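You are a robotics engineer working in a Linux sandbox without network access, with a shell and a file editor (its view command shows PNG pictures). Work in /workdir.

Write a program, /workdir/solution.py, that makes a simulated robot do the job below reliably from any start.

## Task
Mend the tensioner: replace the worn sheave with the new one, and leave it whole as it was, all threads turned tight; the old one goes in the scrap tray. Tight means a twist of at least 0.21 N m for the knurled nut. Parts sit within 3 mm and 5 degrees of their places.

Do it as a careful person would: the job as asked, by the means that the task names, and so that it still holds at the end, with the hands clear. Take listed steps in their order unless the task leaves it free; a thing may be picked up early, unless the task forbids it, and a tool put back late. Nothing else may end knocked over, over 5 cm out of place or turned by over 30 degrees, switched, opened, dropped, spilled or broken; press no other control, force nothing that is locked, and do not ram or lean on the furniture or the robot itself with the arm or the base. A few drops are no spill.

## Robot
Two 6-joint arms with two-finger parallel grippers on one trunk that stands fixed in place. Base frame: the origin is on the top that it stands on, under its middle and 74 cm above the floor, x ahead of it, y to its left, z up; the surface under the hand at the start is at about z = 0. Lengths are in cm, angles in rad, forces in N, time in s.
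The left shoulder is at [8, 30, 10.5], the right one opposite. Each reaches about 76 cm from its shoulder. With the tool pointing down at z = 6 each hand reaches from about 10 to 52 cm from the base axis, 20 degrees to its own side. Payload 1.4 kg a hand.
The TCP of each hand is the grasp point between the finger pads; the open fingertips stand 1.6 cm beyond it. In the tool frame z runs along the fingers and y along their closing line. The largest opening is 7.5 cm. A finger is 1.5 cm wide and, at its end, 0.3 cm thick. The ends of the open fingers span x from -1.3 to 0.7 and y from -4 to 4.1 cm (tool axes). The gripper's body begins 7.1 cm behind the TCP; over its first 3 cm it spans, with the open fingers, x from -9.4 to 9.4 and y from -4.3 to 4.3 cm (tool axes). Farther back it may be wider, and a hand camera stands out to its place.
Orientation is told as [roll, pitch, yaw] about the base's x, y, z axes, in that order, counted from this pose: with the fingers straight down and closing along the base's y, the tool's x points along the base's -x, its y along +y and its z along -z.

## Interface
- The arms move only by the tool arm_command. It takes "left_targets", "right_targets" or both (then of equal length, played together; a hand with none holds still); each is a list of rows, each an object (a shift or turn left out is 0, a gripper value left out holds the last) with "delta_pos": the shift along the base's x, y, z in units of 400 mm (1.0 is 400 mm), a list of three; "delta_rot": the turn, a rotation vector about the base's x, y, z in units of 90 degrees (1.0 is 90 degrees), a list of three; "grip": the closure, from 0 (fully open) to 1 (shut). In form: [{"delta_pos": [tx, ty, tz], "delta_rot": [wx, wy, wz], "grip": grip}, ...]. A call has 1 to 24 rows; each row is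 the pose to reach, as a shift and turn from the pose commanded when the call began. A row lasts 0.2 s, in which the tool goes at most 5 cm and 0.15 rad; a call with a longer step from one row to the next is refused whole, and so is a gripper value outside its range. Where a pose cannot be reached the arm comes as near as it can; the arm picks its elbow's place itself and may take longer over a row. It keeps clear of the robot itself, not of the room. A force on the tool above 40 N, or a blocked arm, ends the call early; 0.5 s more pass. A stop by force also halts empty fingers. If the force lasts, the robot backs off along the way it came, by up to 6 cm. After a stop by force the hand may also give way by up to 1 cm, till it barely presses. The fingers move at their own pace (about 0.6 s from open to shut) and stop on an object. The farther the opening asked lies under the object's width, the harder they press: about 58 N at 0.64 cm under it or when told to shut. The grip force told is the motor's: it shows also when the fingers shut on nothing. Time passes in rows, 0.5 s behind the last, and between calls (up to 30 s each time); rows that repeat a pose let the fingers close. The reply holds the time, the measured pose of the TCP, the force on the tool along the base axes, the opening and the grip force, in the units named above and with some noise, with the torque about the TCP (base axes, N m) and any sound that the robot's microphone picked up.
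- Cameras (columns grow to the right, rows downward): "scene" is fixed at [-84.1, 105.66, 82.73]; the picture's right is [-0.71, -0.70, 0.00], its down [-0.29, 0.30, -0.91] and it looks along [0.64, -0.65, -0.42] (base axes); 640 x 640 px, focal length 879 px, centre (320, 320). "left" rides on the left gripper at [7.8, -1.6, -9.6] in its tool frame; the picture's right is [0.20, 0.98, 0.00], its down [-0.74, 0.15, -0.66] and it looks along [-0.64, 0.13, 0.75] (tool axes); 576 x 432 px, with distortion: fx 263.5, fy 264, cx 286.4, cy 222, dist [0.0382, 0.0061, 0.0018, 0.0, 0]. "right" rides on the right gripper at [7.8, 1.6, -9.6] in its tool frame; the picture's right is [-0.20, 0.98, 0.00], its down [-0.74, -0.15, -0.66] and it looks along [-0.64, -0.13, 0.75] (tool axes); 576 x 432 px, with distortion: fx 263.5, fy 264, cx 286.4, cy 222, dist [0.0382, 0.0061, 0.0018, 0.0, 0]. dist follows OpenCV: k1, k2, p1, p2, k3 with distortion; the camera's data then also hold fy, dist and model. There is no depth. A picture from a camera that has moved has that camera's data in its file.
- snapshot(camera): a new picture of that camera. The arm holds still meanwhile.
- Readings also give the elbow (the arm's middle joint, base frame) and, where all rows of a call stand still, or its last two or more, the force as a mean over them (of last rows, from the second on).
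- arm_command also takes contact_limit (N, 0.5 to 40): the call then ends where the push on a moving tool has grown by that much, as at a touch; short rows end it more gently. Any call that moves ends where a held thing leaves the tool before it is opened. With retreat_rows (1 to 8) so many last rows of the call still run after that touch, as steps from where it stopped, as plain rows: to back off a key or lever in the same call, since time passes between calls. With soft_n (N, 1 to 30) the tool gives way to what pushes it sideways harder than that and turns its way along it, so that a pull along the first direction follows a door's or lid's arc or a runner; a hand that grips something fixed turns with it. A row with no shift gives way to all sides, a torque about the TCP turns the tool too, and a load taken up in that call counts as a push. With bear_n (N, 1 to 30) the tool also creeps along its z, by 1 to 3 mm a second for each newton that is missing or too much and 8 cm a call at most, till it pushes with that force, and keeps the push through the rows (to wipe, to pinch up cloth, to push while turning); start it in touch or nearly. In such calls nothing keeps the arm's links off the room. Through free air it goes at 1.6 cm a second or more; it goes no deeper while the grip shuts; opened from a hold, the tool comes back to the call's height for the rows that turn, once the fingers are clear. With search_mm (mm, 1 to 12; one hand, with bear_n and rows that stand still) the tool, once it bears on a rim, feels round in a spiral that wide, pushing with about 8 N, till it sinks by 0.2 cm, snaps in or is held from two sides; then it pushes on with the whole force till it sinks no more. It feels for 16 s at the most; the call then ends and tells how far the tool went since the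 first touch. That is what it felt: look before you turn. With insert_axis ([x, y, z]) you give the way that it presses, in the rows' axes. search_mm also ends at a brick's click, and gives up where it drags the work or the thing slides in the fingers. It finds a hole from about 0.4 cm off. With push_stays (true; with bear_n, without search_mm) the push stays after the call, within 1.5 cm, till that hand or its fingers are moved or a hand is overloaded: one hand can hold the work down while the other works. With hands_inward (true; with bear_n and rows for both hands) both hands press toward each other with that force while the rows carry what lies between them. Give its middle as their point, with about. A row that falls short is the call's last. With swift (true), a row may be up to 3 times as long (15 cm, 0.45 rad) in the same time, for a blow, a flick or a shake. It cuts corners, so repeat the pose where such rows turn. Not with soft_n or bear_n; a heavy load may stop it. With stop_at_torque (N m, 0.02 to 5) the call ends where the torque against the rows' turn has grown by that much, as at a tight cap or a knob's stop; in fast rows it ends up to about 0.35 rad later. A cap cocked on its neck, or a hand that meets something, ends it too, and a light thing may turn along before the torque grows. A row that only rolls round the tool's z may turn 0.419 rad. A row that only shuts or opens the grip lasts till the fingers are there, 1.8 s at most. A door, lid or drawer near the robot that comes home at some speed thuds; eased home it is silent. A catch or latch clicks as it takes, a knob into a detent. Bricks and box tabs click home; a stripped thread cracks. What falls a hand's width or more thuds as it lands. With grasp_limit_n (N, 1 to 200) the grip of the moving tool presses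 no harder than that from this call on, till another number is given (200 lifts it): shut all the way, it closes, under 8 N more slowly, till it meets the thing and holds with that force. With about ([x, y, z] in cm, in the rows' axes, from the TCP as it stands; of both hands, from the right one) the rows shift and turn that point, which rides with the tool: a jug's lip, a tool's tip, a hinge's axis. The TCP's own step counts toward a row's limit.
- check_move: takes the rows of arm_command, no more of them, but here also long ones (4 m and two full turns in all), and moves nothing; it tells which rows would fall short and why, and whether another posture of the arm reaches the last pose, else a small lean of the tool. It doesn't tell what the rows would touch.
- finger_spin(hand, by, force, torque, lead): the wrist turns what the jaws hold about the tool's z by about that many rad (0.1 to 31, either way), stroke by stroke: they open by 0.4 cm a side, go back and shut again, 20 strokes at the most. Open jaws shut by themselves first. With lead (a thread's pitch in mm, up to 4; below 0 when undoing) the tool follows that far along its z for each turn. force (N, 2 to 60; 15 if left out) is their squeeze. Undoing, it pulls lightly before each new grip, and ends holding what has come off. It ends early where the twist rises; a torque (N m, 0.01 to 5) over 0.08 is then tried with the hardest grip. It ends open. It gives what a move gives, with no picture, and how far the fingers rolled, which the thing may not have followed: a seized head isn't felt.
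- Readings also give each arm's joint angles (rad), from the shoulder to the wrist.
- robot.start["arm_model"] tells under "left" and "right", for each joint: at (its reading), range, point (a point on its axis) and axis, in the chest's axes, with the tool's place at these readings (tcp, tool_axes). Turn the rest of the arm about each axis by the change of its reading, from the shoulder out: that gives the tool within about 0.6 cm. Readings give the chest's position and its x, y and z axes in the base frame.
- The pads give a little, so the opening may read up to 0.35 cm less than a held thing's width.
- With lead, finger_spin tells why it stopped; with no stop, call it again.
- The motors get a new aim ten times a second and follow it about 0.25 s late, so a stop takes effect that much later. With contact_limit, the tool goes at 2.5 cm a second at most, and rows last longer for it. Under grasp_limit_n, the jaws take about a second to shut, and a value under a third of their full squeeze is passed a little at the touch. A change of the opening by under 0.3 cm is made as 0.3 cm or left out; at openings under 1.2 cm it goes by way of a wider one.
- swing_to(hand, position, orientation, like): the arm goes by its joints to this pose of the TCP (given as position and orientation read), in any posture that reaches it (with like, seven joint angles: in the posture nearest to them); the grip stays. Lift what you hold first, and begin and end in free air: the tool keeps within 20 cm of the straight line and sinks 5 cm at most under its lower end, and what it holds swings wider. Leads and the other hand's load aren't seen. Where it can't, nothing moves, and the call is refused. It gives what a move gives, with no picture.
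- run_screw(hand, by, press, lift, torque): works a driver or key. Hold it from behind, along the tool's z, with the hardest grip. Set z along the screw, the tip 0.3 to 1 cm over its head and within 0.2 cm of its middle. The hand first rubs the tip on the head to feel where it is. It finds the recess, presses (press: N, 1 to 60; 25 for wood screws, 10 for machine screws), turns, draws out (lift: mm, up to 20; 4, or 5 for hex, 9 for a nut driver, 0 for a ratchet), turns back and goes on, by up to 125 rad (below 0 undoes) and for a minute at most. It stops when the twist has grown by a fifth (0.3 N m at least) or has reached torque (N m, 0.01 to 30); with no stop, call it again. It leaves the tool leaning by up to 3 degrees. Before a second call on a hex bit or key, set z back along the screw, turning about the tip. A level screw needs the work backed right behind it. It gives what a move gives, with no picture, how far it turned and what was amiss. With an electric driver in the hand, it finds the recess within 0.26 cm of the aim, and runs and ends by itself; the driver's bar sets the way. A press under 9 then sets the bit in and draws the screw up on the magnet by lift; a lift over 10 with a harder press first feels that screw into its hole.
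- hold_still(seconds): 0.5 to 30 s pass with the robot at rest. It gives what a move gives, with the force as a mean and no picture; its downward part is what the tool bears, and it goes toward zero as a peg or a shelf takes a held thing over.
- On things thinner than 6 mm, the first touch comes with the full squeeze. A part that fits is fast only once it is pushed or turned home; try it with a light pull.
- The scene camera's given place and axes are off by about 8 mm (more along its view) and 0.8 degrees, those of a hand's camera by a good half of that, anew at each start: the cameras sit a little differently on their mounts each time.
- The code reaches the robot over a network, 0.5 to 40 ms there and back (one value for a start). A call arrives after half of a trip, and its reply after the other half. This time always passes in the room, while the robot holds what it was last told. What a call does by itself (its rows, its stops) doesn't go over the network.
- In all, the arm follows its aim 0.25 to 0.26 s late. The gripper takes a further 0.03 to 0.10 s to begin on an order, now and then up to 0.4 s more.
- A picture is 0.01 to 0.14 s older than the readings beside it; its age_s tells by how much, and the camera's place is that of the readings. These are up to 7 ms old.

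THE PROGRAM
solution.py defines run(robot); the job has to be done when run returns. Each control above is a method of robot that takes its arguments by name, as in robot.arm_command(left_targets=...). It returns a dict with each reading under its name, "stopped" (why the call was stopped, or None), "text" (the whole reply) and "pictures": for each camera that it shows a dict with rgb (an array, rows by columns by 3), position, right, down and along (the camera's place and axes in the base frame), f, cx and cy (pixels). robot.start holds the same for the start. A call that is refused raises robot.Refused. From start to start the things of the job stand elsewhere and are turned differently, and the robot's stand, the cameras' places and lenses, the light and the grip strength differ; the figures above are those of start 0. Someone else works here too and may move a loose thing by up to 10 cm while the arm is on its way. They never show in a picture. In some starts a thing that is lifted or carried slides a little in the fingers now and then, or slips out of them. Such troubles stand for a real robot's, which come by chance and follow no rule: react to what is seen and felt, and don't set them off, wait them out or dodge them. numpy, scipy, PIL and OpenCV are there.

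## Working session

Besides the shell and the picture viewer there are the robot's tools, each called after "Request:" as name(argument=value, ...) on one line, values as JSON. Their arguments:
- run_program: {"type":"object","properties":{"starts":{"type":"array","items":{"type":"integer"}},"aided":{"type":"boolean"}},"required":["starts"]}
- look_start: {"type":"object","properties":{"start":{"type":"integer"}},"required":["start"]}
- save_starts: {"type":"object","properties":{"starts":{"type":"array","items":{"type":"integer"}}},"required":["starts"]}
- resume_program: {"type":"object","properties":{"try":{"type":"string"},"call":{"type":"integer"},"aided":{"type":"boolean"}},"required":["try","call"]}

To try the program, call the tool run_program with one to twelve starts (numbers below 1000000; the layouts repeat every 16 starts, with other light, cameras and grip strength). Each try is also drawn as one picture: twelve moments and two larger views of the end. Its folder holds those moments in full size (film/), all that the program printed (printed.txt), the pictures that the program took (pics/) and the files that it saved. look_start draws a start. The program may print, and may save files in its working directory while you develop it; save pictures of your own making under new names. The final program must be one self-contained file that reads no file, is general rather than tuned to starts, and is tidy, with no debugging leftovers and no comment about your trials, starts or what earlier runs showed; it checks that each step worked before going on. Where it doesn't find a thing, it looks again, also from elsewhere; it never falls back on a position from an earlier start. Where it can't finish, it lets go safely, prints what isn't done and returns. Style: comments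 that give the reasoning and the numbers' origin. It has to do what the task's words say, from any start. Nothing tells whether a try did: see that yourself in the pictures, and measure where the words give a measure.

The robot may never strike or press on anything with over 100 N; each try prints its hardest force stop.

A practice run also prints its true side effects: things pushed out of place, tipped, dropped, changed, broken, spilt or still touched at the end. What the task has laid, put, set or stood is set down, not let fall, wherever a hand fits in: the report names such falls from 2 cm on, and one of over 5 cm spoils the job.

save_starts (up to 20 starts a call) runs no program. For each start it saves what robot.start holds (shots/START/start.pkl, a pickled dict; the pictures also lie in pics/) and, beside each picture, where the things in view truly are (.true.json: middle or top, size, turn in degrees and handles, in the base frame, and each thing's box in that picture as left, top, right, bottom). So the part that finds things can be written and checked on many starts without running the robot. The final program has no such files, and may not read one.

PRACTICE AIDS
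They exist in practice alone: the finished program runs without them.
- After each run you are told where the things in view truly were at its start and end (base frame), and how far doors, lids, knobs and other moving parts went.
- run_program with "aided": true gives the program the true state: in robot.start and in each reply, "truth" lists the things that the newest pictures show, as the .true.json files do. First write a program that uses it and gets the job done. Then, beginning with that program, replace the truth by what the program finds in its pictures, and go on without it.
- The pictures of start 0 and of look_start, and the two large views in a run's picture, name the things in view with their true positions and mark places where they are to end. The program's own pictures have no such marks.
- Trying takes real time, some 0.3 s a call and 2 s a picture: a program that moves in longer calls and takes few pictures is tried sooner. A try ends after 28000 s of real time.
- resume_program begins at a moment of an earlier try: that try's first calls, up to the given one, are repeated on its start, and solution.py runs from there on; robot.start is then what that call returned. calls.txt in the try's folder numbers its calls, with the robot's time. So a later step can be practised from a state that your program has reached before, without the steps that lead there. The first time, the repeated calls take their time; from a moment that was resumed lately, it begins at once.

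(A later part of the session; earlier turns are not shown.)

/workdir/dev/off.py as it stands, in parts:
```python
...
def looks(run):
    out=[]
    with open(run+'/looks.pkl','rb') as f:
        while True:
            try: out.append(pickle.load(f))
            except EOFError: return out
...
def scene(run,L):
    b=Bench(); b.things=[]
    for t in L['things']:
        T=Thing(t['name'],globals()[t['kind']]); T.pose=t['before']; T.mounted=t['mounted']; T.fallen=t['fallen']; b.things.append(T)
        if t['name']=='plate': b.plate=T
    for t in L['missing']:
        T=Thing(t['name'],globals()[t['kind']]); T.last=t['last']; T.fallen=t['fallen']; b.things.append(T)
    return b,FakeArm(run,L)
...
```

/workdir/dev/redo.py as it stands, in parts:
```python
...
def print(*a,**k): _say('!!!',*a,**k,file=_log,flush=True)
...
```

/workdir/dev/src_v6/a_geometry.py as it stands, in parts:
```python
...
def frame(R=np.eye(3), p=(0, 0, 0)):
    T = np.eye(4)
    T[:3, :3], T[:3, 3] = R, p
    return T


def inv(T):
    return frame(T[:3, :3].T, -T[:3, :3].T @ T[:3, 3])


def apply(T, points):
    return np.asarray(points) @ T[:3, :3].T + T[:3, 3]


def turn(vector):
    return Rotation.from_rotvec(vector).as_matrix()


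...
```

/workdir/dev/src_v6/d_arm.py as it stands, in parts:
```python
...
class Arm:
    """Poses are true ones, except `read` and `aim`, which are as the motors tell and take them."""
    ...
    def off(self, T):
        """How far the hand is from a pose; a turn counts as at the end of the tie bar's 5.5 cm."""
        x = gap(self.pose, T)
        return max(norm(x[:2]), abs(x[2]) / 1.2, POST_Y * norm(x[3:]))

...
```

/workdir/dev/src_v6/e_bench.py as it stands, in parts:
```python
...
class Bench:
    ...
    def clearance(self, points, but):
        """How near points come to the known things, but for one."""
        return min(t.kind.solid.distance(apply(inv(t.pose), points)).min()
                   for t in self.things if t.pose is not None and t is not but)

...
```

```bash
cd /workdir && cat dev/after.sh dev/off.py | head -70; grep -n -E "DROP|drag|!!!|truth:.*(nut|bar)" runs/041_start40012/log.txt | sed -n '1,200p' | awk -F'truth:' '{ if (NF>1) { n=split($2,a,";"); s=""; for(i=1;i<=n;i++) if (a[i] ~ /nut|tie bar/) s=s a[i] ";"; print $1 s } else print }' | cut -c1-170 | sed -n '12,62p'
```

```text
#!/bin/sh
# after.sh run pattern nth from to : compact log after the nth match
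awk -v p="$2" -v n=$3 '$0~p{c++} c>=n' /workdir/runs/$1/log.txt | grep -v "^  spot" | sed -E 's/ surprise.* sd / sd /; s/ lag .* w / w /; s/ +/ /g; s/ sd [0-9.]+//; s/ t=[0-9.]+//' | python3 -c "
import sys,re
k=sys.argv[1]
for l in sys.stdin:
    p=l.rstrip().split(' | '); print(' | '.join([p[0]]+[q for q in p[1:] if k in q])[:190])
" "$6" | sed -n $4,$5p
import pickle,glob,sys,os,json
_cwd=os.getcwd(); os.chdir('/tmp')
exec(''.join(open('/workdir/'+f).read() for f in ['src/a_geometry.py','dev/dbg.py','src/b_vision.py','src/c_shapes.py','src/d_arm.py','src/e_bench.py','src/f_job.py']))
os.chdir(_cwd); print=_say
@lru_cache(None)
def shots(run): return sorted((f[:-4] for f in glob.glob(run+'/pics/*.png') if not os.path.basename(f).startswith('000')),key=lambda f:int(os.path.basename(f).split('_')[0]))
def picture(run,shot):
    b=shots(run)[shot]; d=json.load(open(b+'.json')); d['rgb']=cv2.imread(b+'.png')[:,:,::-1]; return d
def looks(run):
    out=[]
    with open(run+'/looks.pkl','rb') as f:
        while True:
            try: out.append(pickle.load(f))
            except EOFError: return out
def view_of(run,L): return View(picture(run,L['shot']))
def bodies_of(L,key='pose'):
    return [Body(globals()[t['kind']].solid,t[key],t['held'],t['spread'],t['mounted'] or t['spread'] is not None) for t in L['things']]+[Body(s,np.eye(4),True,used=False) for s in hand_solids(round(L['opening'],1))]
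class FakeArm:
    def __init__(s,run,L):
        s.view=view_of(run,L); s.pose=L['pose']; s.mount=L['mount']; s.opening=L['opening']; s.held=None; s.name=L['arm']
    def hand_bodies(s): return Arm.hand_bodies(s)
def scene(run,L):
    b=Bench(); b.things=[]
    for t in L['things']:
        T=Thing(t['name'],globals()[t['kind']]); T.pose=t['before']; T.mounted=t['mounted']; T.fallen=t['fallen']; b.things.append(T)
        if t['name']=='plate': b.plate=T
    for t in L['missing']:
        T=Thing(t['name'],globals()[t['kind']]); T.last=t['last']; T.fallen=t['fallen']; b.things.append(T)
    return b,FakeArm(run,L)
def named(b,n): return next(t for t in b.things if t.name==n)
150:       knurled nut [17.7, -8.8, 1.8] y-146.0 t3;
160:       knurled nut [17.7, -8.8, 0.7] y-145.0 t0;
176:       knurled nut [30.5, -4.5, 10.3] y93.0 t0;
189:       knurled nut [30.5, -4.5, 10.4] y101.0 t0;
196:       knurled nut [30.5, -4.5, 10.5] y-70.0 t0;
209:       knurled nut [30.5, -4.5, 10.6] y-68.0 t0;
222:       knurled nut [30.5, -4.5, 10.7] y-68.0 t0;
229:       knurled nut [30.5, -4.5, 10.8] y112.0 t0;
248:       knurled nut [30.5, -4.5, 10.9] y112.0 t0;
258:       knurled nut [30.7, -4.4, 12.7] y-68.0 t3;
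261:DROP left nut [21.85 -2.94 11.94] 17
264:!!! Trying again: dropped on purpose.
266:       knurled nut [21.6, -1.7, 0.7] y-118.0 t0;
658:       knurled nut [21.7, -1.6, 12.8] y-118.0 t0;
662:       knurled nut [18.1, -0.9, 6.9] y-111.0 t3;
665:       knurled nut [18.1, -0.8, 4.8] y-111.0 t3;
668:       knurled nut [18.1, -0.7, 2.0] y-111.0 t3;
679:       knurled nut [18.1, -0.7, 0.7] y-111.0 t0;
691:       tie bar [30.4, -10.0, 12.6] y-90.0 t0;
694:DROP tie bar [ 29.54 -16.09  12.98] 7
697:!!! Trying again: dropped on purpose.
699:       tie bar [22.0, -14.0, 0.5] y-88.0 t0;
926:       drag [0. 4. 0.] [-9.3   0.68  2.51] [ 0.04  0.13 -0.99] 53.28592846235878
1101:       tie bar [22.2, -11.2, 0.5] y-89.0 t0;
1366:       drag [-0. -4.  0.] [ 8.79 -0.28  2.63] [ 0.03  0.14 -0.99] 18.76770177020826
1473:       tie bar [22.0, -14.1, 0.5] y-90.0 t0;
1727:       drag [0. 4. 0.] [-9.29  0.48  2.58] [-0.03  0.14 -0.99] 83.41882818161008
1814:       tie bar [22.3, -11.3, 0.5] y-92.0 t0;
2082:       drag [-0. -4.  0.] [8.6  0.42 2.62] [ 0.24  0.25 -0.94] -11.590542746603784
2181:       tie bar [22.3, -14.3, 0.5] y-92.0 t0;
2433:       drag [-0. -4.  0.] [8.75 0.1  2.55] [ 0.05  0.13 -0.99] 16.597467984045444
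2584:       tie bar [22.1, -17.2, 0.5] y-93.0 t0;
2836:       drag [0. 4. 0.] [-8.55  0.22  2.64] [ 0.2  -0.28 -0.94] -65.90741767778519
2898:       tie bar [22.4, -14.4, 0.5] y-95.0 t0;
3163:       drag [-2.   -3.46  0.  ] [-0.24  0.08  2.54] [ 0.05  0.13 -0.99] 30.33526175656664
3338:       tie bar [22.1, -15.3, 0.5] y-95.0 t0;
3587:       drag [-0. -4.  0.] [9.19 0.59 2.53] [ 0.11 -0.08 -0.99] -89.9695546982944
3867:       tie bar [21.8, -17.7, 0.5] y-97.0 t0;
4379:       tie bar [21.7, -17.9, 12.4] y-98.0 t1;
4383:       tie bar [20.0, -46.8, 6.1] y159.0 t1;
4386:       tie bar [20.1, -46.8, 4.2] y159.0 t1;
4389:       tie bar [20.1, -46.8, 1.5] y159.0 t1;
4400:       tie bar [20.2, -46.9, 0.5] y159.0 t0;
4607:       tie bar [20.2, -47.0, 12.4] y159.0 t0;
4610:       tie bar [30.8, -10.2, 12.6] y-90.0 t1;
4616:       tie bar [30.5, -10.0, 11.9] y-90.0 t0;
4623:       tie bar [30.5, -10.0, 10.5] y-90.0 t0;
4626:       tie bar [30.5, -10.0, 9.0] y-90.0 t1;
4631:       tie bar [30.4, -10.1, 9.0] y-90.0 t0;
4643:       knurled nut [18.1, -0.6, 12.6] y-111.0 t0;
4646:       knurled nut [30.5, -4.6, 12.9] y-132.0 t1;
```

```bash
cd /workdir && grep -n "leaflet" runs/041_start40014/log.txt | sed 's/truth:.*tensioner leaflet/leaflet/' | cut -c1-90; grep -n -B10 -A3 "does not get to its place" runs/041_start40014/log.txt | cut -c1-200
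```

```text
5:      leaflet [56.0, 20.1, 13.3] y-83.0 t0
1664:      leaflet [56.2, 20.1, 13.3] y-84.0 t0
1707-  spot left nut [33.   26.71  0.06] -> [32.76 26.29  1.01] yaw 60 tilt 89 35/50
1708-  spot left nut [32.51 26.51  0.69] -> [32.74 26.36  1.37] yaw 60 tilt 90 38/52
1709-  spot left nut [33.   26.31  0.69] -> [32.75 26.35  1.33] yaw -67 tilt 90 39/51
1710-  spot left nut [33.69 27.    0.69] -> [33.46 27.56 -0.98] yaw 43 tilt 97 20/42
1711-  spot left nut [33.49 27.49  0.69] -> [33.42 27.77  0.28] yaw 71 tilt 104 22/48
1712-  spot left nut [33.   28.19  2.19] -> [33.59 27.86  1.69] yaw 165 tilt 100 25/53
1713-  spot left nut [32.51 27.01  2.19] -> [32.75 26.34  1.56] yaw 65 tilt 94 36/54
1714-  spot left nut [33.   26.81  2.19] -> [32.75 26.37  1.47] yaw 166 tilt 90 35/52
1715-  spot left nut [33.01 27.01  4.19] -> [32.75 26.38  1.58] yaw 61 tilt 90 39/54
1716-  spot left nut [33.99 27.99  4.19] -> [33.6  27.87  1.79] yaw 69 tilt 100 26/50
1717:!!! Trying again: the hand does not get to its place.
1718-   [581] t=833.7 l pos [33.06 27.75 13.69] spin 66 lag [ 0.    0.15 -0.12] [-0.3  0.4  0.1] F [-0.2  1.1 -0.3] w 4.46 0.1   
1719-   [582] t=834.9 l pos [33.32 27.43 13.84] spin 67 lag [0.01 0.07 0.02] [-0.1 -0.2  0.2] F [-3.5 -0.2 -1.2] w 4.46 0.0   
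1720-   [583] t=836.4 l pos [33.29 27.33  8.21] spin 66 lag [-0.03 -0.02  0.17] [ 0.1  0.3 -0.1] F [-0.7 -0.1  0.7] w 4.46 0.1   
```

```bash
cd /workdir && awk 'NR>1480 && NR<1720' runs/041_start40014/log.txt | grep -v "^  spot" | cut -c1-175 | tail -32; python - <<'EOT'
import cv2,glob,numpy as np,re
run='/workdir/runs/041_start40014'
ls=[l for i,l in enumerate(open(run+'/log.txt')) if 1560<i<1717 and l.startswith('  look')]
ns=[int(l.split()[1]) for l in ls][-2:]
cv2.imwrite('/workdir/pics/m.png',np.hstack([cv2.resize(cv2.imread(glob.glob(f'{run}/fit/{n:03d}_*')[0]),None,fx=.6,fy=.6) for n in ns]))
EOT
```

```text
  look 154 [553] l pos [32.96 27.33  8.18] surprise [-0.04 -0.04 -0.17] [ 0.3 -0.  -0.4] sd 0.05 164/169 | left nut 35/39 [32.77 26.41  1.48] tilt 86
   [554] t=789.1 l pos [33.52 27.57  4.43] spin 66 lag [ 0.09 -0.01  0.21] [-0.4  0.   0.7] F [ 0.1 -0.2  0.9] w 4.46 0.0   
   [555] t=790.1 l pos [33.26 27.53  4.17] spin 65 lag [0.04 0.   0.02] [-0.3  0.5  0.4] F [ 0.2  0.6 -1. ] w 4.46 0.1   
  look 155 [556] l pos [33.21 27.65  4.13] surprise [ 0.    0.05 -0.16] [ 0.2 -0.  -0.1] sd 0.04 146/151 | left nut 42/54 [32.8  26.39  1.48] tilt 86
   [557] t=794.4 l pos [33.34 27.5   4.09] spin 66 lag [-0.02 -0.   -0.02] [ 0.2 -0.2 -0. ] F [-1.2  0.   0.3] w 4.46 0.0   
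  look 156 [558] l pos [33.24 27.38  4.04] surprise [-0.02 -0.14 -0.11] [ 0.1 -0.  -0.3] sd 0.04 155/161 | left nut 44/50 [32.75 26.33  1.45] tilt 92
   [559] t=798.9 l pos [33.44 27.46  4.2 ] spin 67 lag [ 0.02 -0.03 -0.02] [ 0.6 -0.1  0. ] F [-1.5 -1.2 -0.6] w 4.46 0.0   
  look 157 [560] l pos [33.35 27.46  4.2 ] surprise [-0.02 -0.1  -0.12] [ 0.1 -0.1 -0.2] sd 0.04 167/170 | left nut 44/52 [32.74 26.34  1.5 ] tilt 92
   [561] t=805.2 l pos [33.4  27.51  3.15] spin 67 lag [ 0.05 -0.05  1.07] [-0.4 -0.   0.3] F [2.7 1.1 5.7] w 4.45 0.0   
   [562] t=806.4 l pos [33.44 27.45  3.03] spin 67 lag [ 0.19 -0.12  2.01] [-0.8  0.2  0.8] F [3.3 1.3 9.9] w 4.45 0.0   
   [563] t=807.3 l pos [33.44 27.45  2.98] spin 67 lag [ 0.24 -0.15  2.08] [-0.9  0.4  1.2] F [3.  1.3 9.6] w 4.45 0.1   
   [564] t=808.3 l pos [33.4  27.41  2.91] spin 67 lag [ 0.22 -0.2   2.01] [-0.9  0.6  1.4] F [1.5 1.4 8.9] w 4.45 0.0   
      truth: tensioner leaflet [56.2, 20.1, 13.3] y-84.0 t0
  look 158 [565] l pos [33.39 27.46  2.99] surprise [ 0.02 -0.02 -0.02] [-0.1  0.   0.1] sd 0.04 155/158 | left nut 39/54 [32.73 26.33  1.42] tilt 92
   [566] t=812.1 l pos [33.26 27.41  2.77] spin 66 lag [ 0.06 -0.21  2.01] [-1.   1.1  1.6] F [-3.6 -2.5  8.8] w 4.45 0.1   
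   [567] t=813.0 l pos [33.28 27.39  2.77] spin 66 lag [ 0.01 -0.23  2.02] [-1.   1.5  1.9] F [-0.5  0.2  8.7] w 4.46 0.1   
   [568] t=814.0 l pos [33.21 27.41  2.7 ] spin 66 lag [-0.09 -0.22  1.94] [-0.6  1.8  1.7] F [ 1.7  1.9 10.6] w 4.45 0.1   
   [569] t=814.9 l pos [33.18 27.46  2.73] spin 66 lag [-0.18 -0.17  1.97] [-0.3  2.3  1.6] F [-3.5 -1.9  8.7] w 4.46 0.0   
  look 159 [570] l pos [33.11 27.42  2.69] surprise [ 0.01 -0.03 -0.03] [-0.  0.  0.] sd 0.04 154/158 | left nut 47/52 [32.75 26.35  1.55] tilt 92
   [571] t=818.2 l pos [33.1  27.43  2.59] spin 66 lag [-0.36 -0.2   1.7 ] [-0.6  2.5  1.5] F [-0.1 -0.2  6.6] w 4.46 0.0   
   [572] t=819.1 l pos [33.11 27.35  2.58] spin 65 lag [-0.44 -0.3   1.67] [-0.8  2.6  1.2] F [3.9 3.  7.3] w 4.46 0.1   
   [573] t=820.0 l pos [33.11 27.4   2.57] spin 66 lag [-0.5  -0.32  1.63] [-0.8  2.7  1.1] F [-2.5 -0.9  7.4] w 4.46 0.2   
   [574] t=821.0 l pos [33.12 27.4   2.56] spin 65 lag [-0.53 -0.33  1.61] [-0.9  2.7  0.9] F [ 1.  -0.3  6.3] w 4.46 0.1   
  look 160 [575] l pos [33.01 27.4   2.54] surprise [-0.04 -0.06 -0.03] [-0.  0. -0.] sd 0.04 150/156 | left nut 47/56 [32.74 26.37  1.54] tilt 90
   [576] t=825.0 l pos [33.2  27.51  2.95] spin 66 lag [-0.53 -0.21  2.16] [0.4 2.5 1.1] F [-2.3 -1.8 10.9] w 4.46 0.0   
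   [577] t=826.0 l pos [33.23 27.54  3.14] spin 66 lag [-0.36 -0.08  2.41] [1.  2.9 1.1] F [ 0.1  1.3 12.8] w 4.46 0.1   
   [578] t=826.9 l pos [33.13 27.57  3.26] spin 65 lag [-0.35  0.03  2.56] [0.8 2.9 0.9] F [-0.8 -0.5 13.4] w 4.45 0.1   
   [579] t=827.9 l pos [33.16 27.58  3.26] spin 65 lag [-0.31  0.09  2.56] [0.5 2.7 0.8] F [ 1.   0.9 12.9] w 4.45 0.1   
  look 161 [580] l pos [33.06 27.6   3.29] surprise [-0.08 -0.04  0.06] [-0.1  0.1  0. ] sd 0.04 159/164 | left nut 36/51 [32.74 26.36  1.39] tilt 91
!!! Trying again: the hand does not get to its place.
   [581] t=833.7 l pos [33.06 27.75 13.69] spin 66 lag [ 0.    0.15 -0.12] [-0.3  0.4  0.1] F [-0.2  1.1 -0.3] w 4.46 0.1   
   [582] t=834.9 l pos [33.32 27.43 13.84] spin 67 lag [0.01 0.07 0.02] [-0.1 -0.2  0.2] F [-3.5 -0.2 -1.2] w 4.46 0.0   
```

View /workdir/pics/m.png

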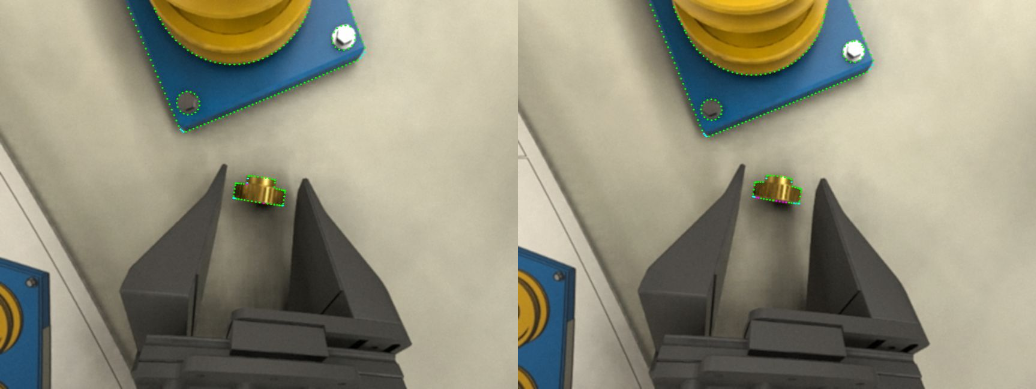

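```bash
cd /workdir && awk '/DROP right nut/{w=1} w' runs/041_start40012/log.txt | grep -v "^  spot" | sed -E 's/ surprise.* sd [0-9.]+//; s/ lag .* F / F /; s/ +/ /g; s/ t=[0-9.]+//' | grep -E "drag|!!!|truth|STEP|turned|touch" | sed -E 's/truth:.*(knurled nut \[[^;]*).*/\1/' | cut -c1-130 | head -50
```

```text
!!! Trying again: dropped on purpose.
 knurled nut [11.2, -14.8, 0.7] y74.0 t180
!!! Trying again: the right nut is not where it was.
!!! Trying again: the right nut is not where it was.
!!! Trying again: the right nut is not where it was.
!!! Trying again: the right nut is not where it was.
!!! Trying again: the right nut is not where it was.
!!! Trying again: the right nut is not where it was.
!!! Trying again: the right nut is not where it was.
!!! Trying again: the right nut is not where it was.
 truth: tensioner leaflet [53.9, -0.5, 13.3] y-81.0 t0
!!! Trying again: the right nut is not where it was.
 truth: tensioner leaflet [54.0, -0.5, 13.3] y-81.0 t0
 drag [4. 0. 0.] [-0.83 4.38 1.48] [ 0.36 0.35 -0.87] 29.58664110327619
!!! Trying again: the right nut is not where it was.
 truth: tensioner leaflet [57.0, -0.8, 13.3] y-77.0 t0
!!! Trying again: the right nut is not where it was.
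 drag [4. 0.04 0. ] [ 3.11 -0.77 0.72] [ 0.11 -0.49 -0.87] -30.513558965509286
!!! Trying again: the right nut is not where it was.
 truth: shaft spacer [30.5, -4.5, 4.7] y-89.0 t0
!!! Trying again: the right arm stopped: out of reach.
 knurled nut [11.2, -15.0, 12.8] y71.0 t177
 knurled nut [10.8, -8.3, 7.4] y-100.0 t103
 knurled nut [11.0, -8.2, 5.5] y-102.0 t101
 knurled nut [11.1, -8.1, 4.9] y-102.0 t100
 knurled nut [11.1, -8.1, 5.0] y-102.0 t100
!!! Trying again: the hand does not get to its place.
 knurled nut [10.9, -8.3, 7.5] y-100.0 t103
 knurled nut [11.1, -8.2, 5.5] y-101.0 t103
 knurled nut [11.2, -8.0, 3.9] y-100.0 t103
 knurled nut [11.2, -8.0, 4.1] y-101.0 t102
 knurled nut [11.2, -8.1, 4.0] y-101.0 t103
!!! Trying again: the hand does not get to its place.
!!! Given up it did not work to put the right nut on the tensioner
 knurled nut [10.9, -8.5, 7.5] y-85.0 t103
 knurled nut [11.0, -8.3, 6.0] y-85.0 t103
 knurled nut [11.0, -8.4, 6.2] y-86.0 t103
 knurled nut [11.0, -8.3, 6.2] y-86.0 t103
 knurled nut [11.0, -8.4, 6.3] y-86.0 t102
```

```bash
cd /workdir && awk '/DROP right nut/{w=1} w' runs/041_start40012/log.txt | grep -v "^  spot" | sed -E 's/ surprise.* sd [0-9.]+//; s/ lag .* F / F /; s/ +/ /g; s/ t=[0-9.]+//' | grep -E "look|!!!" | python3 -c "
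import sys
for l in sys.stdin:
    p=l.rstrip().split(' | '); print(' | '.join([p[0]]+[q for q in p[1:] if 'right nut' in q])[:120])
" | head -42
```

```text
!!! Trying again: dropped on purpose.
 look 192 [751] r pos [ 22.07 -18.96 14.91] 251/277
 look 193 [753] r pos [ 19.26 -20.88 14.97] 241/262
 look 194 [755] r pos [ 22.77 -18.22 14.92] 272/291 | right nut 27/40 [ 34.02 -13.68 11.94] tilt 67
 look 195 [757] r pos [ 33.31 -15.33 13.86] 350/383 | right nut 0/66 [ 34.02 -13.68 11.94] tilt 67
!!! Trying again: the right nut is not where it was.
 look 196 [759] r pos [ 27.49 -17.53 15.02] 306/320
 look 197 [761] r pos [ 20.26 -21.66 15.06] 251/258
 look 198 [763] r pos [ 24.1 -19.34 14.92] 271/285 | right nut 28/41 [ 34.39 -13.89 11.99] tilt 69
 look 199 [765] r pos [ 33.88 -15.61 13.87] 356/384 | right nut 0/67 [ 34.39 -13.89 11.99] tilt 69
!!! Trying again: the right nut is not where it was.
 look 200 [767] r pos [ 27.81 -17.69 14.88] 307/319
 look 201 [769] r pos [ 20.6 -21.78 15.16] 255/263
 look 202 [771] r pos [ 34.24 -13.97 15.02] 356/370
 look 203 [774] l pos [24.05 2.45 14.88] 248/253
 look 204 [776] l pos [21.02 6.52 14.95] 229/235 | right nut 11/21 [ 48.07 -11.12 0.73] tilt 32
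 look 205 [778] l pos [24.06 2.42 15.1 ] 245/247
 look 206 [780] l pos [24.02 2.36 15.13] 240/246
 look 207 [783] r pos [ 32.29 -20.57 14.9 ] 290/298
 look 208 [785] r pos [22.18 -7.18 15.03] 301/309
 look 209 [787] r pos [ 20.2 -22.23 15.02] 245/254
 look 210 [789] r pos [ 24.24 -20.38 14.9 ] 256/268 | right nut 28/41 [ 34.43 -14.15 11.97] tilt 71
 look 211 [791] r pos [ 33.66 -15.78 13.79] 351/382 | right nut 0/67 [ 34.43 -14.15 11.97] tilt 71
!!! Trying again: the right nut is not where it was.
 look 212 [793] r pos [ 27.9 -17.93 14.92] 309/324
 look 213 [795] r pos [ 20.57 -21.86 15.11] 256/264
 look 214 [797] r pos [ 24.45 -19.58 15.01] 262/277 | right nut 28/40 [ 33.7 -15.3 12.25] tilt 94
 look 215 [799] r pos [ 34.31 -14.87 13.76] 388/417 | right nut 0/66 [ 33.7 -15.3 12.25] tilt 94
!!! Trying again: the right nut is not where it was.
 look 216 [801] r pos [ 26.91 -18.85 14.95] 302/309
 look 217 [803] r pos [ 20.33 -22.59 15.03] 249/254
 look 218 [805] r pos [ 24.1 -20.28 14.87] 260/274 | right nut 28/41 [ 34.41 -14.09 11.94] tilt 70
 look 219 [807] r pos [ 33.73 -15.82 13.87] 345/383 | right nut 0/66 [ 34.41 -14.09 11.94] tilt 70
!!! Trying again: the right nut is not where it was.
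 look 220 [809] r pos [ 27.89 -17.92 14.93] 310/323
 look 221 [811] r pos [ 20.5 -21.85 15.16] 254/260
 look 222 [813] r pos [ 24.37 -19.57 14.83] 266/278 | right nut 28/41 [ 34.47 -13.94 11.96] tilt 70
 look 223 [815] r pos [ 33.74 -15.76 13.84] 352/383 | right nut 0/66 [ 34.47 -13.94 11.96] tilt 70
!!! Trying again: the right nut is not where it was.
 look 224 [817] r pos [ 27.99 -17.78 14.98] 309/322
 look 225 [819] r pos [ 20.68 -21.71 15.07] 255/262
 look 226 [821] r pos [ 34.42 -13.96 15.02] 355/368
```

```bash
cd /workdir && python - <<'EOT'
import cv2,glob,numpy as np,re
run='/workdir/runs/041_start40012'
cv2.imwrite('/workdir/pics/m.png',np.hstack([cv2.resize(cv2.imread(glob.glob(f'{run}/fit/{n:03d}_*')[0]),None,fx=.6,fy=.6) for n in (193,194,204)]))
EOT
awk '/DROP right nut/{w=1} w' runs/041_start40012/log.txt | grep -v "^  spot" | sed -E 's/ surprise.* sd [0-9.]+//; s/ lag .* F / F /; s/ +/ /g; s/ t=[0-9.]+//' | grep -B9 -E "truth:.*leaflet" | python3 -c "
import sys
for l in sys.stdin:
    p=l.rstrip().split(' | '); print(' | '.join([p[0]]+[q for q in p[1:] if 'right nut' in q])[:120])
" | head -42
```

```text
 [859] l pos [24. 2.35 15. ] spin 0 F [-0.7 2. -1.4] w 7.5 0.1
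 look 244 [860] l pos [23.99 2.41 14.99] 241/246
 [861] l pos [24.01 2.33 15.02] spin 0 F [-0.2 1.6 -1.8] w 7.5 0.1
 look 245 [862] l pos [23.99 2.39 15. ] 242/247
 [863] l pos [21.11 6.46 14.87] spin 0 F [ 0.1 -2.7 3.3] w 7.5 0.0
 look 246 [864] l pos [21.01 6.47 14.85] 229/235 | right nut 9/15 [ 48.46 -10.12 0.75] tilt 12
 [865] l pos [25.84 39.38 14.91] spin 0 F [ 0.6 -0.9 1. ] w 7.5 0.2
 [866] r pos [ 48.65 -11.22 14.03] spin 60 F [-0.5 -0.3 -0.3] w 4.4 0.0
 [867] r pos [ 48.52 -10.73 10.33] spin 62 F [-5.4 -1.2 1.7] w 4.4 0.0
 truth: tensioner leaflet [53.9, -0.5, 13.3] y-81.0 t0
 look 247 [868] r pos [ 48.55 -10.81 10.33] 99/100 | right nut 2/50 [48.38 -9.76 0.81] tilt 11
!!! Trying again: the right nut is not where it was.
 [869] r pos [ 48.62 -10.73 13.43] spin 62 F [ 0.3 -0.1 -0.3] w 4.4 0.0
 [870] r pos [ 36.04 -15.84 14.7 ] spin 0 F [ 1.2 -0.7 -0.5] w 7.5 0.1
 truth: tensioner leaflet [54.0, -0.5, 13.3] y-81.0 t0
--
 [887] r pos [ 48.65 -18.67 13.77] spin 30 F [-1.3 -0.5 -2.3] w 0.0 41.0
 [888] r pos [ 38.09 -21.57 14.94] spin 0 F [-9.6 -3.9 -5.4] w 7.44 0.0
 look 255 [889] r pos [ 38.16 -21.62 14.92] 166/168
 [890] r pos [ 36.07 -22.19 14.97] spin 0 F [1.7 0.3 0.5] w 7.44 0.0
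 look 256 [891] r pos [ 36.03 -22.24 14.95] 205/207
 [892] r pos [ 31.14 -23.35 14.97] spin 0 F [ 6.1 -0.4 3.3] w 7.44 0.1
 look 257 [893] r pos [ 31.12 -23.42 15. ] 245/249 | right nut 0/0 [49.43 -4.88 1.2 ] tilt 90
 [894] r pos [49.96 -5.64 14.12] spin 110 F [-3.1 -2.9 -1.3] w 4.42 0.0
 [895] r pos [50.56 -5.32 10.05] spin 109 F [-0.2 0.4 3.4] w 4.42 0.1
 truth: tensioner leaflet [57.0, -0.8, 13.3] y-77.0 t0
```

View /workdir/pics/m.png

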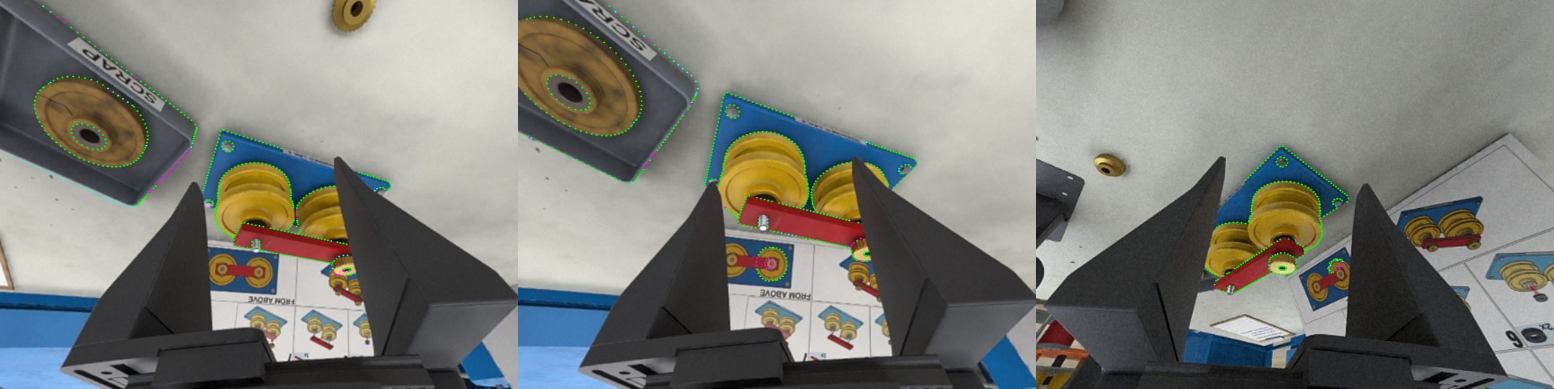

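```bash
cd /workdir && awk '/DROP right nut/{w=1} w' runs/041_start40012/log.txt | grep -v "^  spot" | sed -E 's/ surprise.* sd [0-9.]+//; s/ +/ /g; s/ t=[0-9.]+//' | grep -A26 -m1 "knurled nut \[11.2, -15.0, 12.8\]" | grep -v "look" | cut -c1-260; sed -n '/def crowd/,+3p' src/*.py
```

```text
 truth: knurled nut [11.2, -15.0, 12.8] y71.0 t177
 [954] r pos [ 12.04 -10.57 14.74] spin -81 lag [-0.06 -0.02 -0.25] [ 0.2 -0.4 0. ] F [-1. -0.9 -0.8] w 2.84 52.7 
 [955] r pos [ 12.09 -10.01 14.86] spin -91 lag [-0. 0.01 -0.25] [ 0.1 -0.3 0.1] F [-0.4 -1.9 -1.8] w 2.84 52.9 
 [956] r pos [ 11.98 -10.09 8.7 ] spin -90 lag [-0.09 -0.07 -0.09] [-0.7 -0.6 0.3] F [-0.9 2. 0.2] w 2.84 53.1 
 truth: knurled nut [10.8, -8.3, 7.4] y-100.0 t103
 [958] r pos [ 12.12 -10.01 6.73] spin -90 lag [-0.14 -0.05 -0.04] [-0.7 -0.6 0. ] F [-0.6 1.3 0.6] w 2.84 53.1 
 truth: knurled nut [11.0, -8.2, 5.5] y-102.0 t101
 [960] r pos [12.29 -9.94 5.85] spin -89 lag [0.01 0.05 1.89] [ 0.8 -1.9 0.5] F [-5.2 -1.8 11.9] w 2.84 53.2 ['the right forearm leant on something, up to 21 N']
 [961] r pos [12.3 -9.88 5.59] spin -89 lag [0.18 0.16 2.83] [ 1.6 -2.9 0.6] F [-8.3 -3.3 16.8] w 2.84 53.0 ['the right forearm leant on something, up to 30 N']
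 [962] r pos [12.27 -9.88 5.7 ] spin -89 lag [0.22 0.21 2.95] [ 2.2 -3.4 0.5] F [-9.7 -2.1 18.6] w 2.84 53.2 ['the right forearm leant on something, up to 31 N', 'hardest press of base, trunk or arm so far: 31 N']
 [963] r pos [12.24 -9.9 5.95] spin -89 lag [0.21 0.21 3.22] [ 2.2 -3.3 0.5] F [-11.2 -4.9 20.5] w 2.84 53.1 ['the right forearm leant on something, up to 32 N', 'hardest press of base, trunk or arm so far: 32 N']
 truth: knurled nut [11.1, -8.1, 4.9] y-102.0 t100
 [965] r pos [12.24 -9.9 5.95] spin -89 lag [0.19 0.2 3.21] [ 2.1 -3.4 0.4] F [-12.2 -5.8 19.2] w 2.84 52.8 ['the right forearm leant on something, up to 32 N', 'hardest press of base, trunk or arm so far: 32 N']
 [966] r pos [12.23 -9.92 6. ] spin -89 lag [0.18 0.18 3.26] [ 2.1 -3.2 0.6] F [-12. -5.1 20.4] w 2.84 53.1 ['the right forearm leant on something, up to 32 N', 'hardest press of base, trunk or arm so far: 32 N']
 [967] r pos [12.24 -9.89 5.99] spin -89 lag [0.18 0.2 3.25] [ 1.9 -3.1 0.5] F [-11.1 -4.6 19.7] w 2.84 53.0 ['the right forearm leant on something, up to 32 N', 'hardest press of base, trunk or arm so far: 32 N']
 [968] r pos [12.24 -9.89 5.99] spin -89 lag [0.18 0.2 3.25] [ 1.7 -3. 0.5] F [-10.2 -3.7 19.8] w 2.84 53.3 ['the right forearm leant on something, up to 32 N', 'hardest press of base, trunk or arm so far: 32 N']
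 truth: knurled nut [11.1, -8.1, 5.0] y-102.0 t100
 [970] r pos [12.24 -9.89 5.99] spin -89 lag [0.18 0.21 3.25] [ 1.6 -2.8 0.4] F [-9.8 -4.8 19.8] w 2.84 52.7 ['the right forearm leant on something, up to 31 N', 'hardest press of base, trunk or arm so far: 32 N']
 [971] r pos [12.24 -9.88 5.89] spin -89 lag [0.18 0.22 3.14] [ 1.7 -3. 0.3] F [-8.7 -4.3 18.8] w 2.84 52.4 ['the right forearm leant on something, up to 31 N', 'hardest press of base, trunk or arm so far: 32 N']
 [972] r pos [12.23 -9.89 5.92] spin -89 lag [0.18 0.21 3.17] [ 2. -3.1 0.4] F [-10.5 -3.8 18.2] w 2.84 52.6 ['the right forearm leant on something, up to 31 N', 'hardest press of base, trunk or arm so far: 32 N']
 [973] r pos [12.28 -9.86 5.91] spin -89 lag [0.23 0.24 3.17] [ 2.1 -3.2 0.5] F [-11.9 -5.9 18.6] w 2.84 52.8 ['the right forearm leant on something, up to 30 N', 'hardest press of base, trunk or arm so far: 32 N']
```

```bash
cd /workdir && grep -c -E "leant|hardest press|struck|ramm" runs/0[34]*/log.txt | grep -v ":0"; grep -h -o -E "\['[^]]*\]" runs/03[1-9]*/log.txt runs/04*/log.txt | sed -E 's/[0-9.]+/N/g' | sort | uniq -c | sort -rn | head -12 | cut -c1-220; python - <<'EOT'
import pickle,numpy as np
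np.set_printoptions(suppress=True,precision=2,linewidth=200)
s=pickle.load(open('/workdir/shots/0/start.pkl','rb'))
m=s['arm_model']['right']
for k in m: print(k,np.array(m[k]).round(2).tolist())
EOT
```

```text
runs/041_start40012/log.txt:62
     52 ['the right forearm leant on something, up to N N', 'hardest press of base, trunk or arm so far: N N']
     46 ['stopped in row N (left hand): the torque grew by the amount asked; the commanded pose is now the measured one']
     44 ['stopped in row N (right hand): the torque grew by the amount asked; the commanded pose is now the measured one']
     26 ['left hand out of reach, approached as far as the arm can: row N (row N: joint N at its end (N is at the shoulder); short by N cm and N rad)']
     23 ['heard: thud']
     14 ['right hand out of reach, approached as far as the arm can: row N (row N: joint N at its end (N is at the shoulder); short by N cm and N rad)']
      8 ['hardest press of base, trunk or arm so far: N N']
      6 ['stopped in row N (right hand): the held thing left the tool; the commanded pose is now the measured one']
      2 ['the right forearm leant on something, up to N N']
      2 ['stopped in row N (left hand): the held thing left the tool; the commanded pose is now the measured one']
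at [0.01, 0.46, 0.0, 1.28, 1.44, 1.57, 0.02]
range [[-2.58, 3.02], [-1.54, 2.06], [0.0, 0.0], [0.03, 3.05], [-1.54, 1.54], [0.03, 3.11], [-2.06, 2.06]]
point [[6.0, -30.0, -4.09], [8.0, -29.98, 0.0], [8.0, -29.98, 0.0], [19.78, -29.9, 23.63], [44.94, -29.72, 25.45], [48.6, -29.7, 17.9], [44.52, -29.71, 14.53]]
axis [[0.0, 0.0, 1.0], [-0.01, 1.0, 0.0], [0.0, 0.0, 0.0], [-0.01, 1.0, 0.0], [-0.01, 1.0, 0.0], [-1.0, -0.01, 0.04], [-0.04, 0.0, -1.0]]Traceback (most recent call last):
  File "<stdin>", line 5, in <module>
numpy._core._exceptions._UFuncOutputCastingError: Cannot cast ufunc 'multiply' output from dtype('float64') to dtype('bool') with casting rule 'same_kind'
```

```bash
cd /workdir && ls runs/041_start40012/film && python - <<'EOT'
import cv2,glob,numpy as np
a=cv2.imread(sorted(glob.glob('/workdir/runs/039_start50008/film/*'))[11])[40:330,300:620]
b=cv2.imread(sorted(glob.glob('/workdir/runs/039_start50008/film/*'))[1])[20:310,240:560]
c=cv2.imread(sorted(glob.glob('/workdir/runs/039_start50008/film/*'))[0])[20:310,200:520]
cv2.imwrite('/workdir/pics/m.png',cv2.resize(np.hstack([a,b,c]),None,fx=1.3,fy=1.3,interpolation=cv2.INTER_CUBIC))
EOT
```

```text
00_0s.png
01_54s.png
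02_104s.png
03_216s.png
04_349s.png
05_546s.png
06_764s.png
07_956s.png
08_1180s.png
09_1624s.png
10_2027s.png
11_2473s.png
```

View /workdir/pics/m.png

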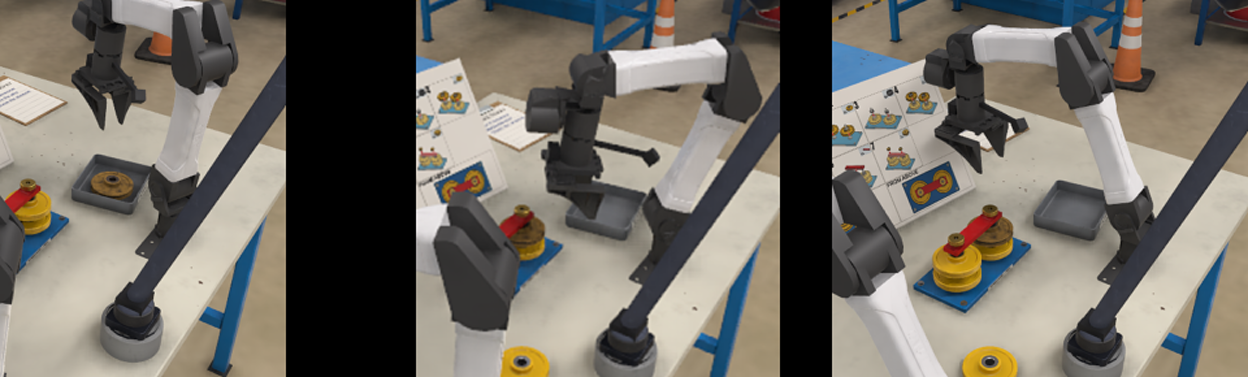

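```bash
cd /workdir && cat > /tmp/w.py <<'EOT'
exec(open('/workdir/dev/off.py').read())
class R: pass
r=R(); r.start=pickle.load(open('/workdir/shots/0/start.pkl','rb'))
arms={n:Arm(r,n) for n in('left','right')}
def pts(arm,q):
    T=np.eye(4); out=[]
    for point, axis, R_ in zip(arm.points, arm.axes, turn(arm.axes * (q - arm.home)[:, None])):
        out.append(apply(T,point)); T=T@frame(R_,point-R_@point)
    return np.array(out),T@arm.tool
a=arms['right']; P,T=pts(a,a.home); print('in tool',apply(inv(T),P[2:]))
for run,calls in (('041_start40012',range(955,1030)),('041_start40014',range(556,581))):
    run='/workdir/runs/'+run
    for L in looks(run):
        if L['call'] in calls:
            arm=arms[L['arm']]; P,T=pts(arm,L['joints']); P=apply(L['pose']@inv(T),P)
            b,_=scene(run,L); held=[t for t,d in zip(b.things,L['things']) if d['held']]
            print(L['call'],L['pose'][:3,3],'J4',P[3],'J5',P[4],'J6',P[5],'clear',np.round([b.clearance(P[i:i+1],held[0] if held else None) for i in (3,4,5)],1))
EOT
python /tmp/w.py 2>&1 | cut -c1-170; grep -E "^   \[(956|958|96[0-9]|9[789][0-9]|10[0-2][0-9])\]" runs/041_start40012/log.txt | awk '{printf "%s%s ", $1, ($0~/leant/?"L":"")}'
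```

```text
in tool [[ 20.67  -0.36 -21.24]
 [ -4.4    0.04 -24.03]
 [ -8.35   0.06 -16.63]
 [ -4.41   0.   -13.1 ]]
957 [ 11.92 -10.1    8.75] J4 [ 27.57 -12.01  25.57] J5 [ 28.04 -11.63  17.21] J6 [ 23.17 -13.38  16.08] clear [14.7  6.4  6.6]
959 [12.1  -9.98  6.76] J4 [ 28.25 -12.04  22.95] J5 [ 28.53 -11.83  14.57] J6 [ 23.58 -13.45  13.64] clear [12.1  4.7  5.9]
964 [12.23 -9.89  5.93] J4 [ 28.53 -11.91  21.94] J5 [ 28.74 -11.77  13.56] J6 [ 23.77 -13.36  12.69] clear [11.1  4.1  5.7]
969 [12.22 -9.89  6.02] J4 [ 28.57 -11.88  21.98] J5 [ 28.76 -11.76  13.6 ] J6 [ 23.79 -13.35  12.75] clear [11.1  4.2  5.7]
974 [12.26 -9.83  5.94] J4 [ 28.57 -11.86  21.94] J5 [ 28.79 -11.71  13.55] J6 [ 23.81 -13.3   12.69] clear [11.1  4.1  5.7]
979 [12.28 -9.81  5.97] J4 [ 28.62 -11.82  21.95] J5 [ 28.82 -11.68  13.56] J6 [ 23.84 -13.27  12.7 ] clear [11.1  4.1  5.6]
983 [ 11.97 -10.1    8.83] J4 [ 27.59 -12.05  25.68] J5 [ 28.07 -11.65  17.31] J6 [ 23.21 -13.39  16.18] clear [14.8  6.5  6.7]
985 [12.14 -9.97  6.8 ] J4 [ 27.81 -12.12  23.53] J5 [ 28.28 -11.73  15.16] J6 [ 23.39 -13.41  14.05] clear [12.7  5.   6.1]
990 [12.23 -9.81  5.01] J4 [ 27.85 -12.05  21.74] J5 [ 28.36 -11.64  13.38] J6 [ 23.47 -13.31  12.25] clear [10.9  3.9  5.9]
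995 [12.2  -9.82  5.19] J4 [ 28.   -11.89  21.8 ] J5 [ 28.42 -11.55  13.42] J6 [ 23.52 -13.23  12.36] clear [11.  4.  6.]
1000 [12.21 -9.84  5.1 ] J4 [ 27.94 -11.92  21.78] J5 [ 28.38 -11.55  13.41] J6 [ 23.49 -13.25  12.32] clear [10.9  4.   5.9]
1005 [12.17 -9.81  5.11] J4 [ 27.9  -11.86  21.79] J5 [ 28.35 -11.48  13.42] J6 [ 23.46 -13.19  12.32] clear [10.9  4.   5.9]
1009 [ 12.05 -10.08   8.83] J4 [28.53 -7.69 25.34] J5 [28.41 -7.88 16.96] J6 [ 23.76 -10.28  16.18] clear [14.5  6.1  6.7]
1014 [12.07 -9.89  7.32] J4 [28.51 -7.83 23.85] J5 [28.46 -7.97 15.46] J6 [ 23.79 -10.31  14.65] clear [13.   4.6  5.6]
1019 [12.13 -9.94  7.53] J4 [28.72 -7.78 23.89] J5 [28.59 -7.98 15.5 ] J6 [ 23.91 -10.32  14.75] clear [13.   4.7  5.5]
1024 [12.12 -9.91  7.52] J4 [28.71 -7.76 23.88] J5 [28.59 -7.96 15.49] J6 [ 23.9  -10.3   14.74] clear [13.   4.7  5.5]
1029 [12.14 -9.94  7.57] J4 [28.77 -7.74 23.89] J5 [28.63 -7.97 15.5 ] J6 [ 23.94 -10.31  14.77] clear [13.   4.7  5.4]
556 [33.21 27.65  4.13] J4 [41.82 40.46 21.72] J5 [42.4  40.69 13.35] J6 [38.13 37.81 12.1 ] clear [17.6 16.6 11.9]
558 [33.24 27.38  4.04] J4 [42.46 41.17 20.32] J5 [42.51 41.24 11.93] J6 [38.3  38.13 11.09] clear [18.  16.1 11.4]
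560 [33.35 27.46  4.2 ] J4 [43.17 41.92 19.37] J5 [42.72 41.84 11.  ] J6 [38.56 38.59 10.52] clear [17.9 16.3 11.5]
565 [33.39 27.46  2.99] J4 [42.87 41.63 18.71] J5 [42.68 41.62 10.33] J6 [38.49 38.43  9.67] clear [16.5 16.5 11.7]
570 [33.11 27.42  2.69] J4 [42.81 41.15 18.8 ] J5 [42.7  41.17 10.41] J6 [38.44 38.1   9.66] clear [16.3 16.3 11.5]
575 [33.01 27.4   2.54] J4 [42.2  40.95 19.09] J5 [42.35 41.06 10.71] J6 [38.12 38.    9.79] clear [16.2 16.2 11.5]
580 [33.06 27.6   3.29] J4 [42.8  42.01 18.61] J5 [42.43 41.93 10.23] J6 [38.3  38.67  9.7 ] clear [16.8 16.5 11.6]
[956] [958] [960]L [961]L [962]L [963]L [965]L [966]L [967]L [968]L [970]L [971]L [972]L [973]L [975]L [976]L [977]L [978]L [980]L [981] [982] [984] [986]L [987]L [988]L [989]L [991]L [992]L [993]L [994]L [996]L [997]L [998]L [999]L [1001]L [1002]L [1003]L [1004]L [1006]L [1007] [1008] [1010]L [1011]L [1012]L [1013]L [1015]L [1016]L [1017]L [1018]L [1020]L [1021]L [1022]L [1023]L [1025]L [1026]L [1027]L [1028]L 
```

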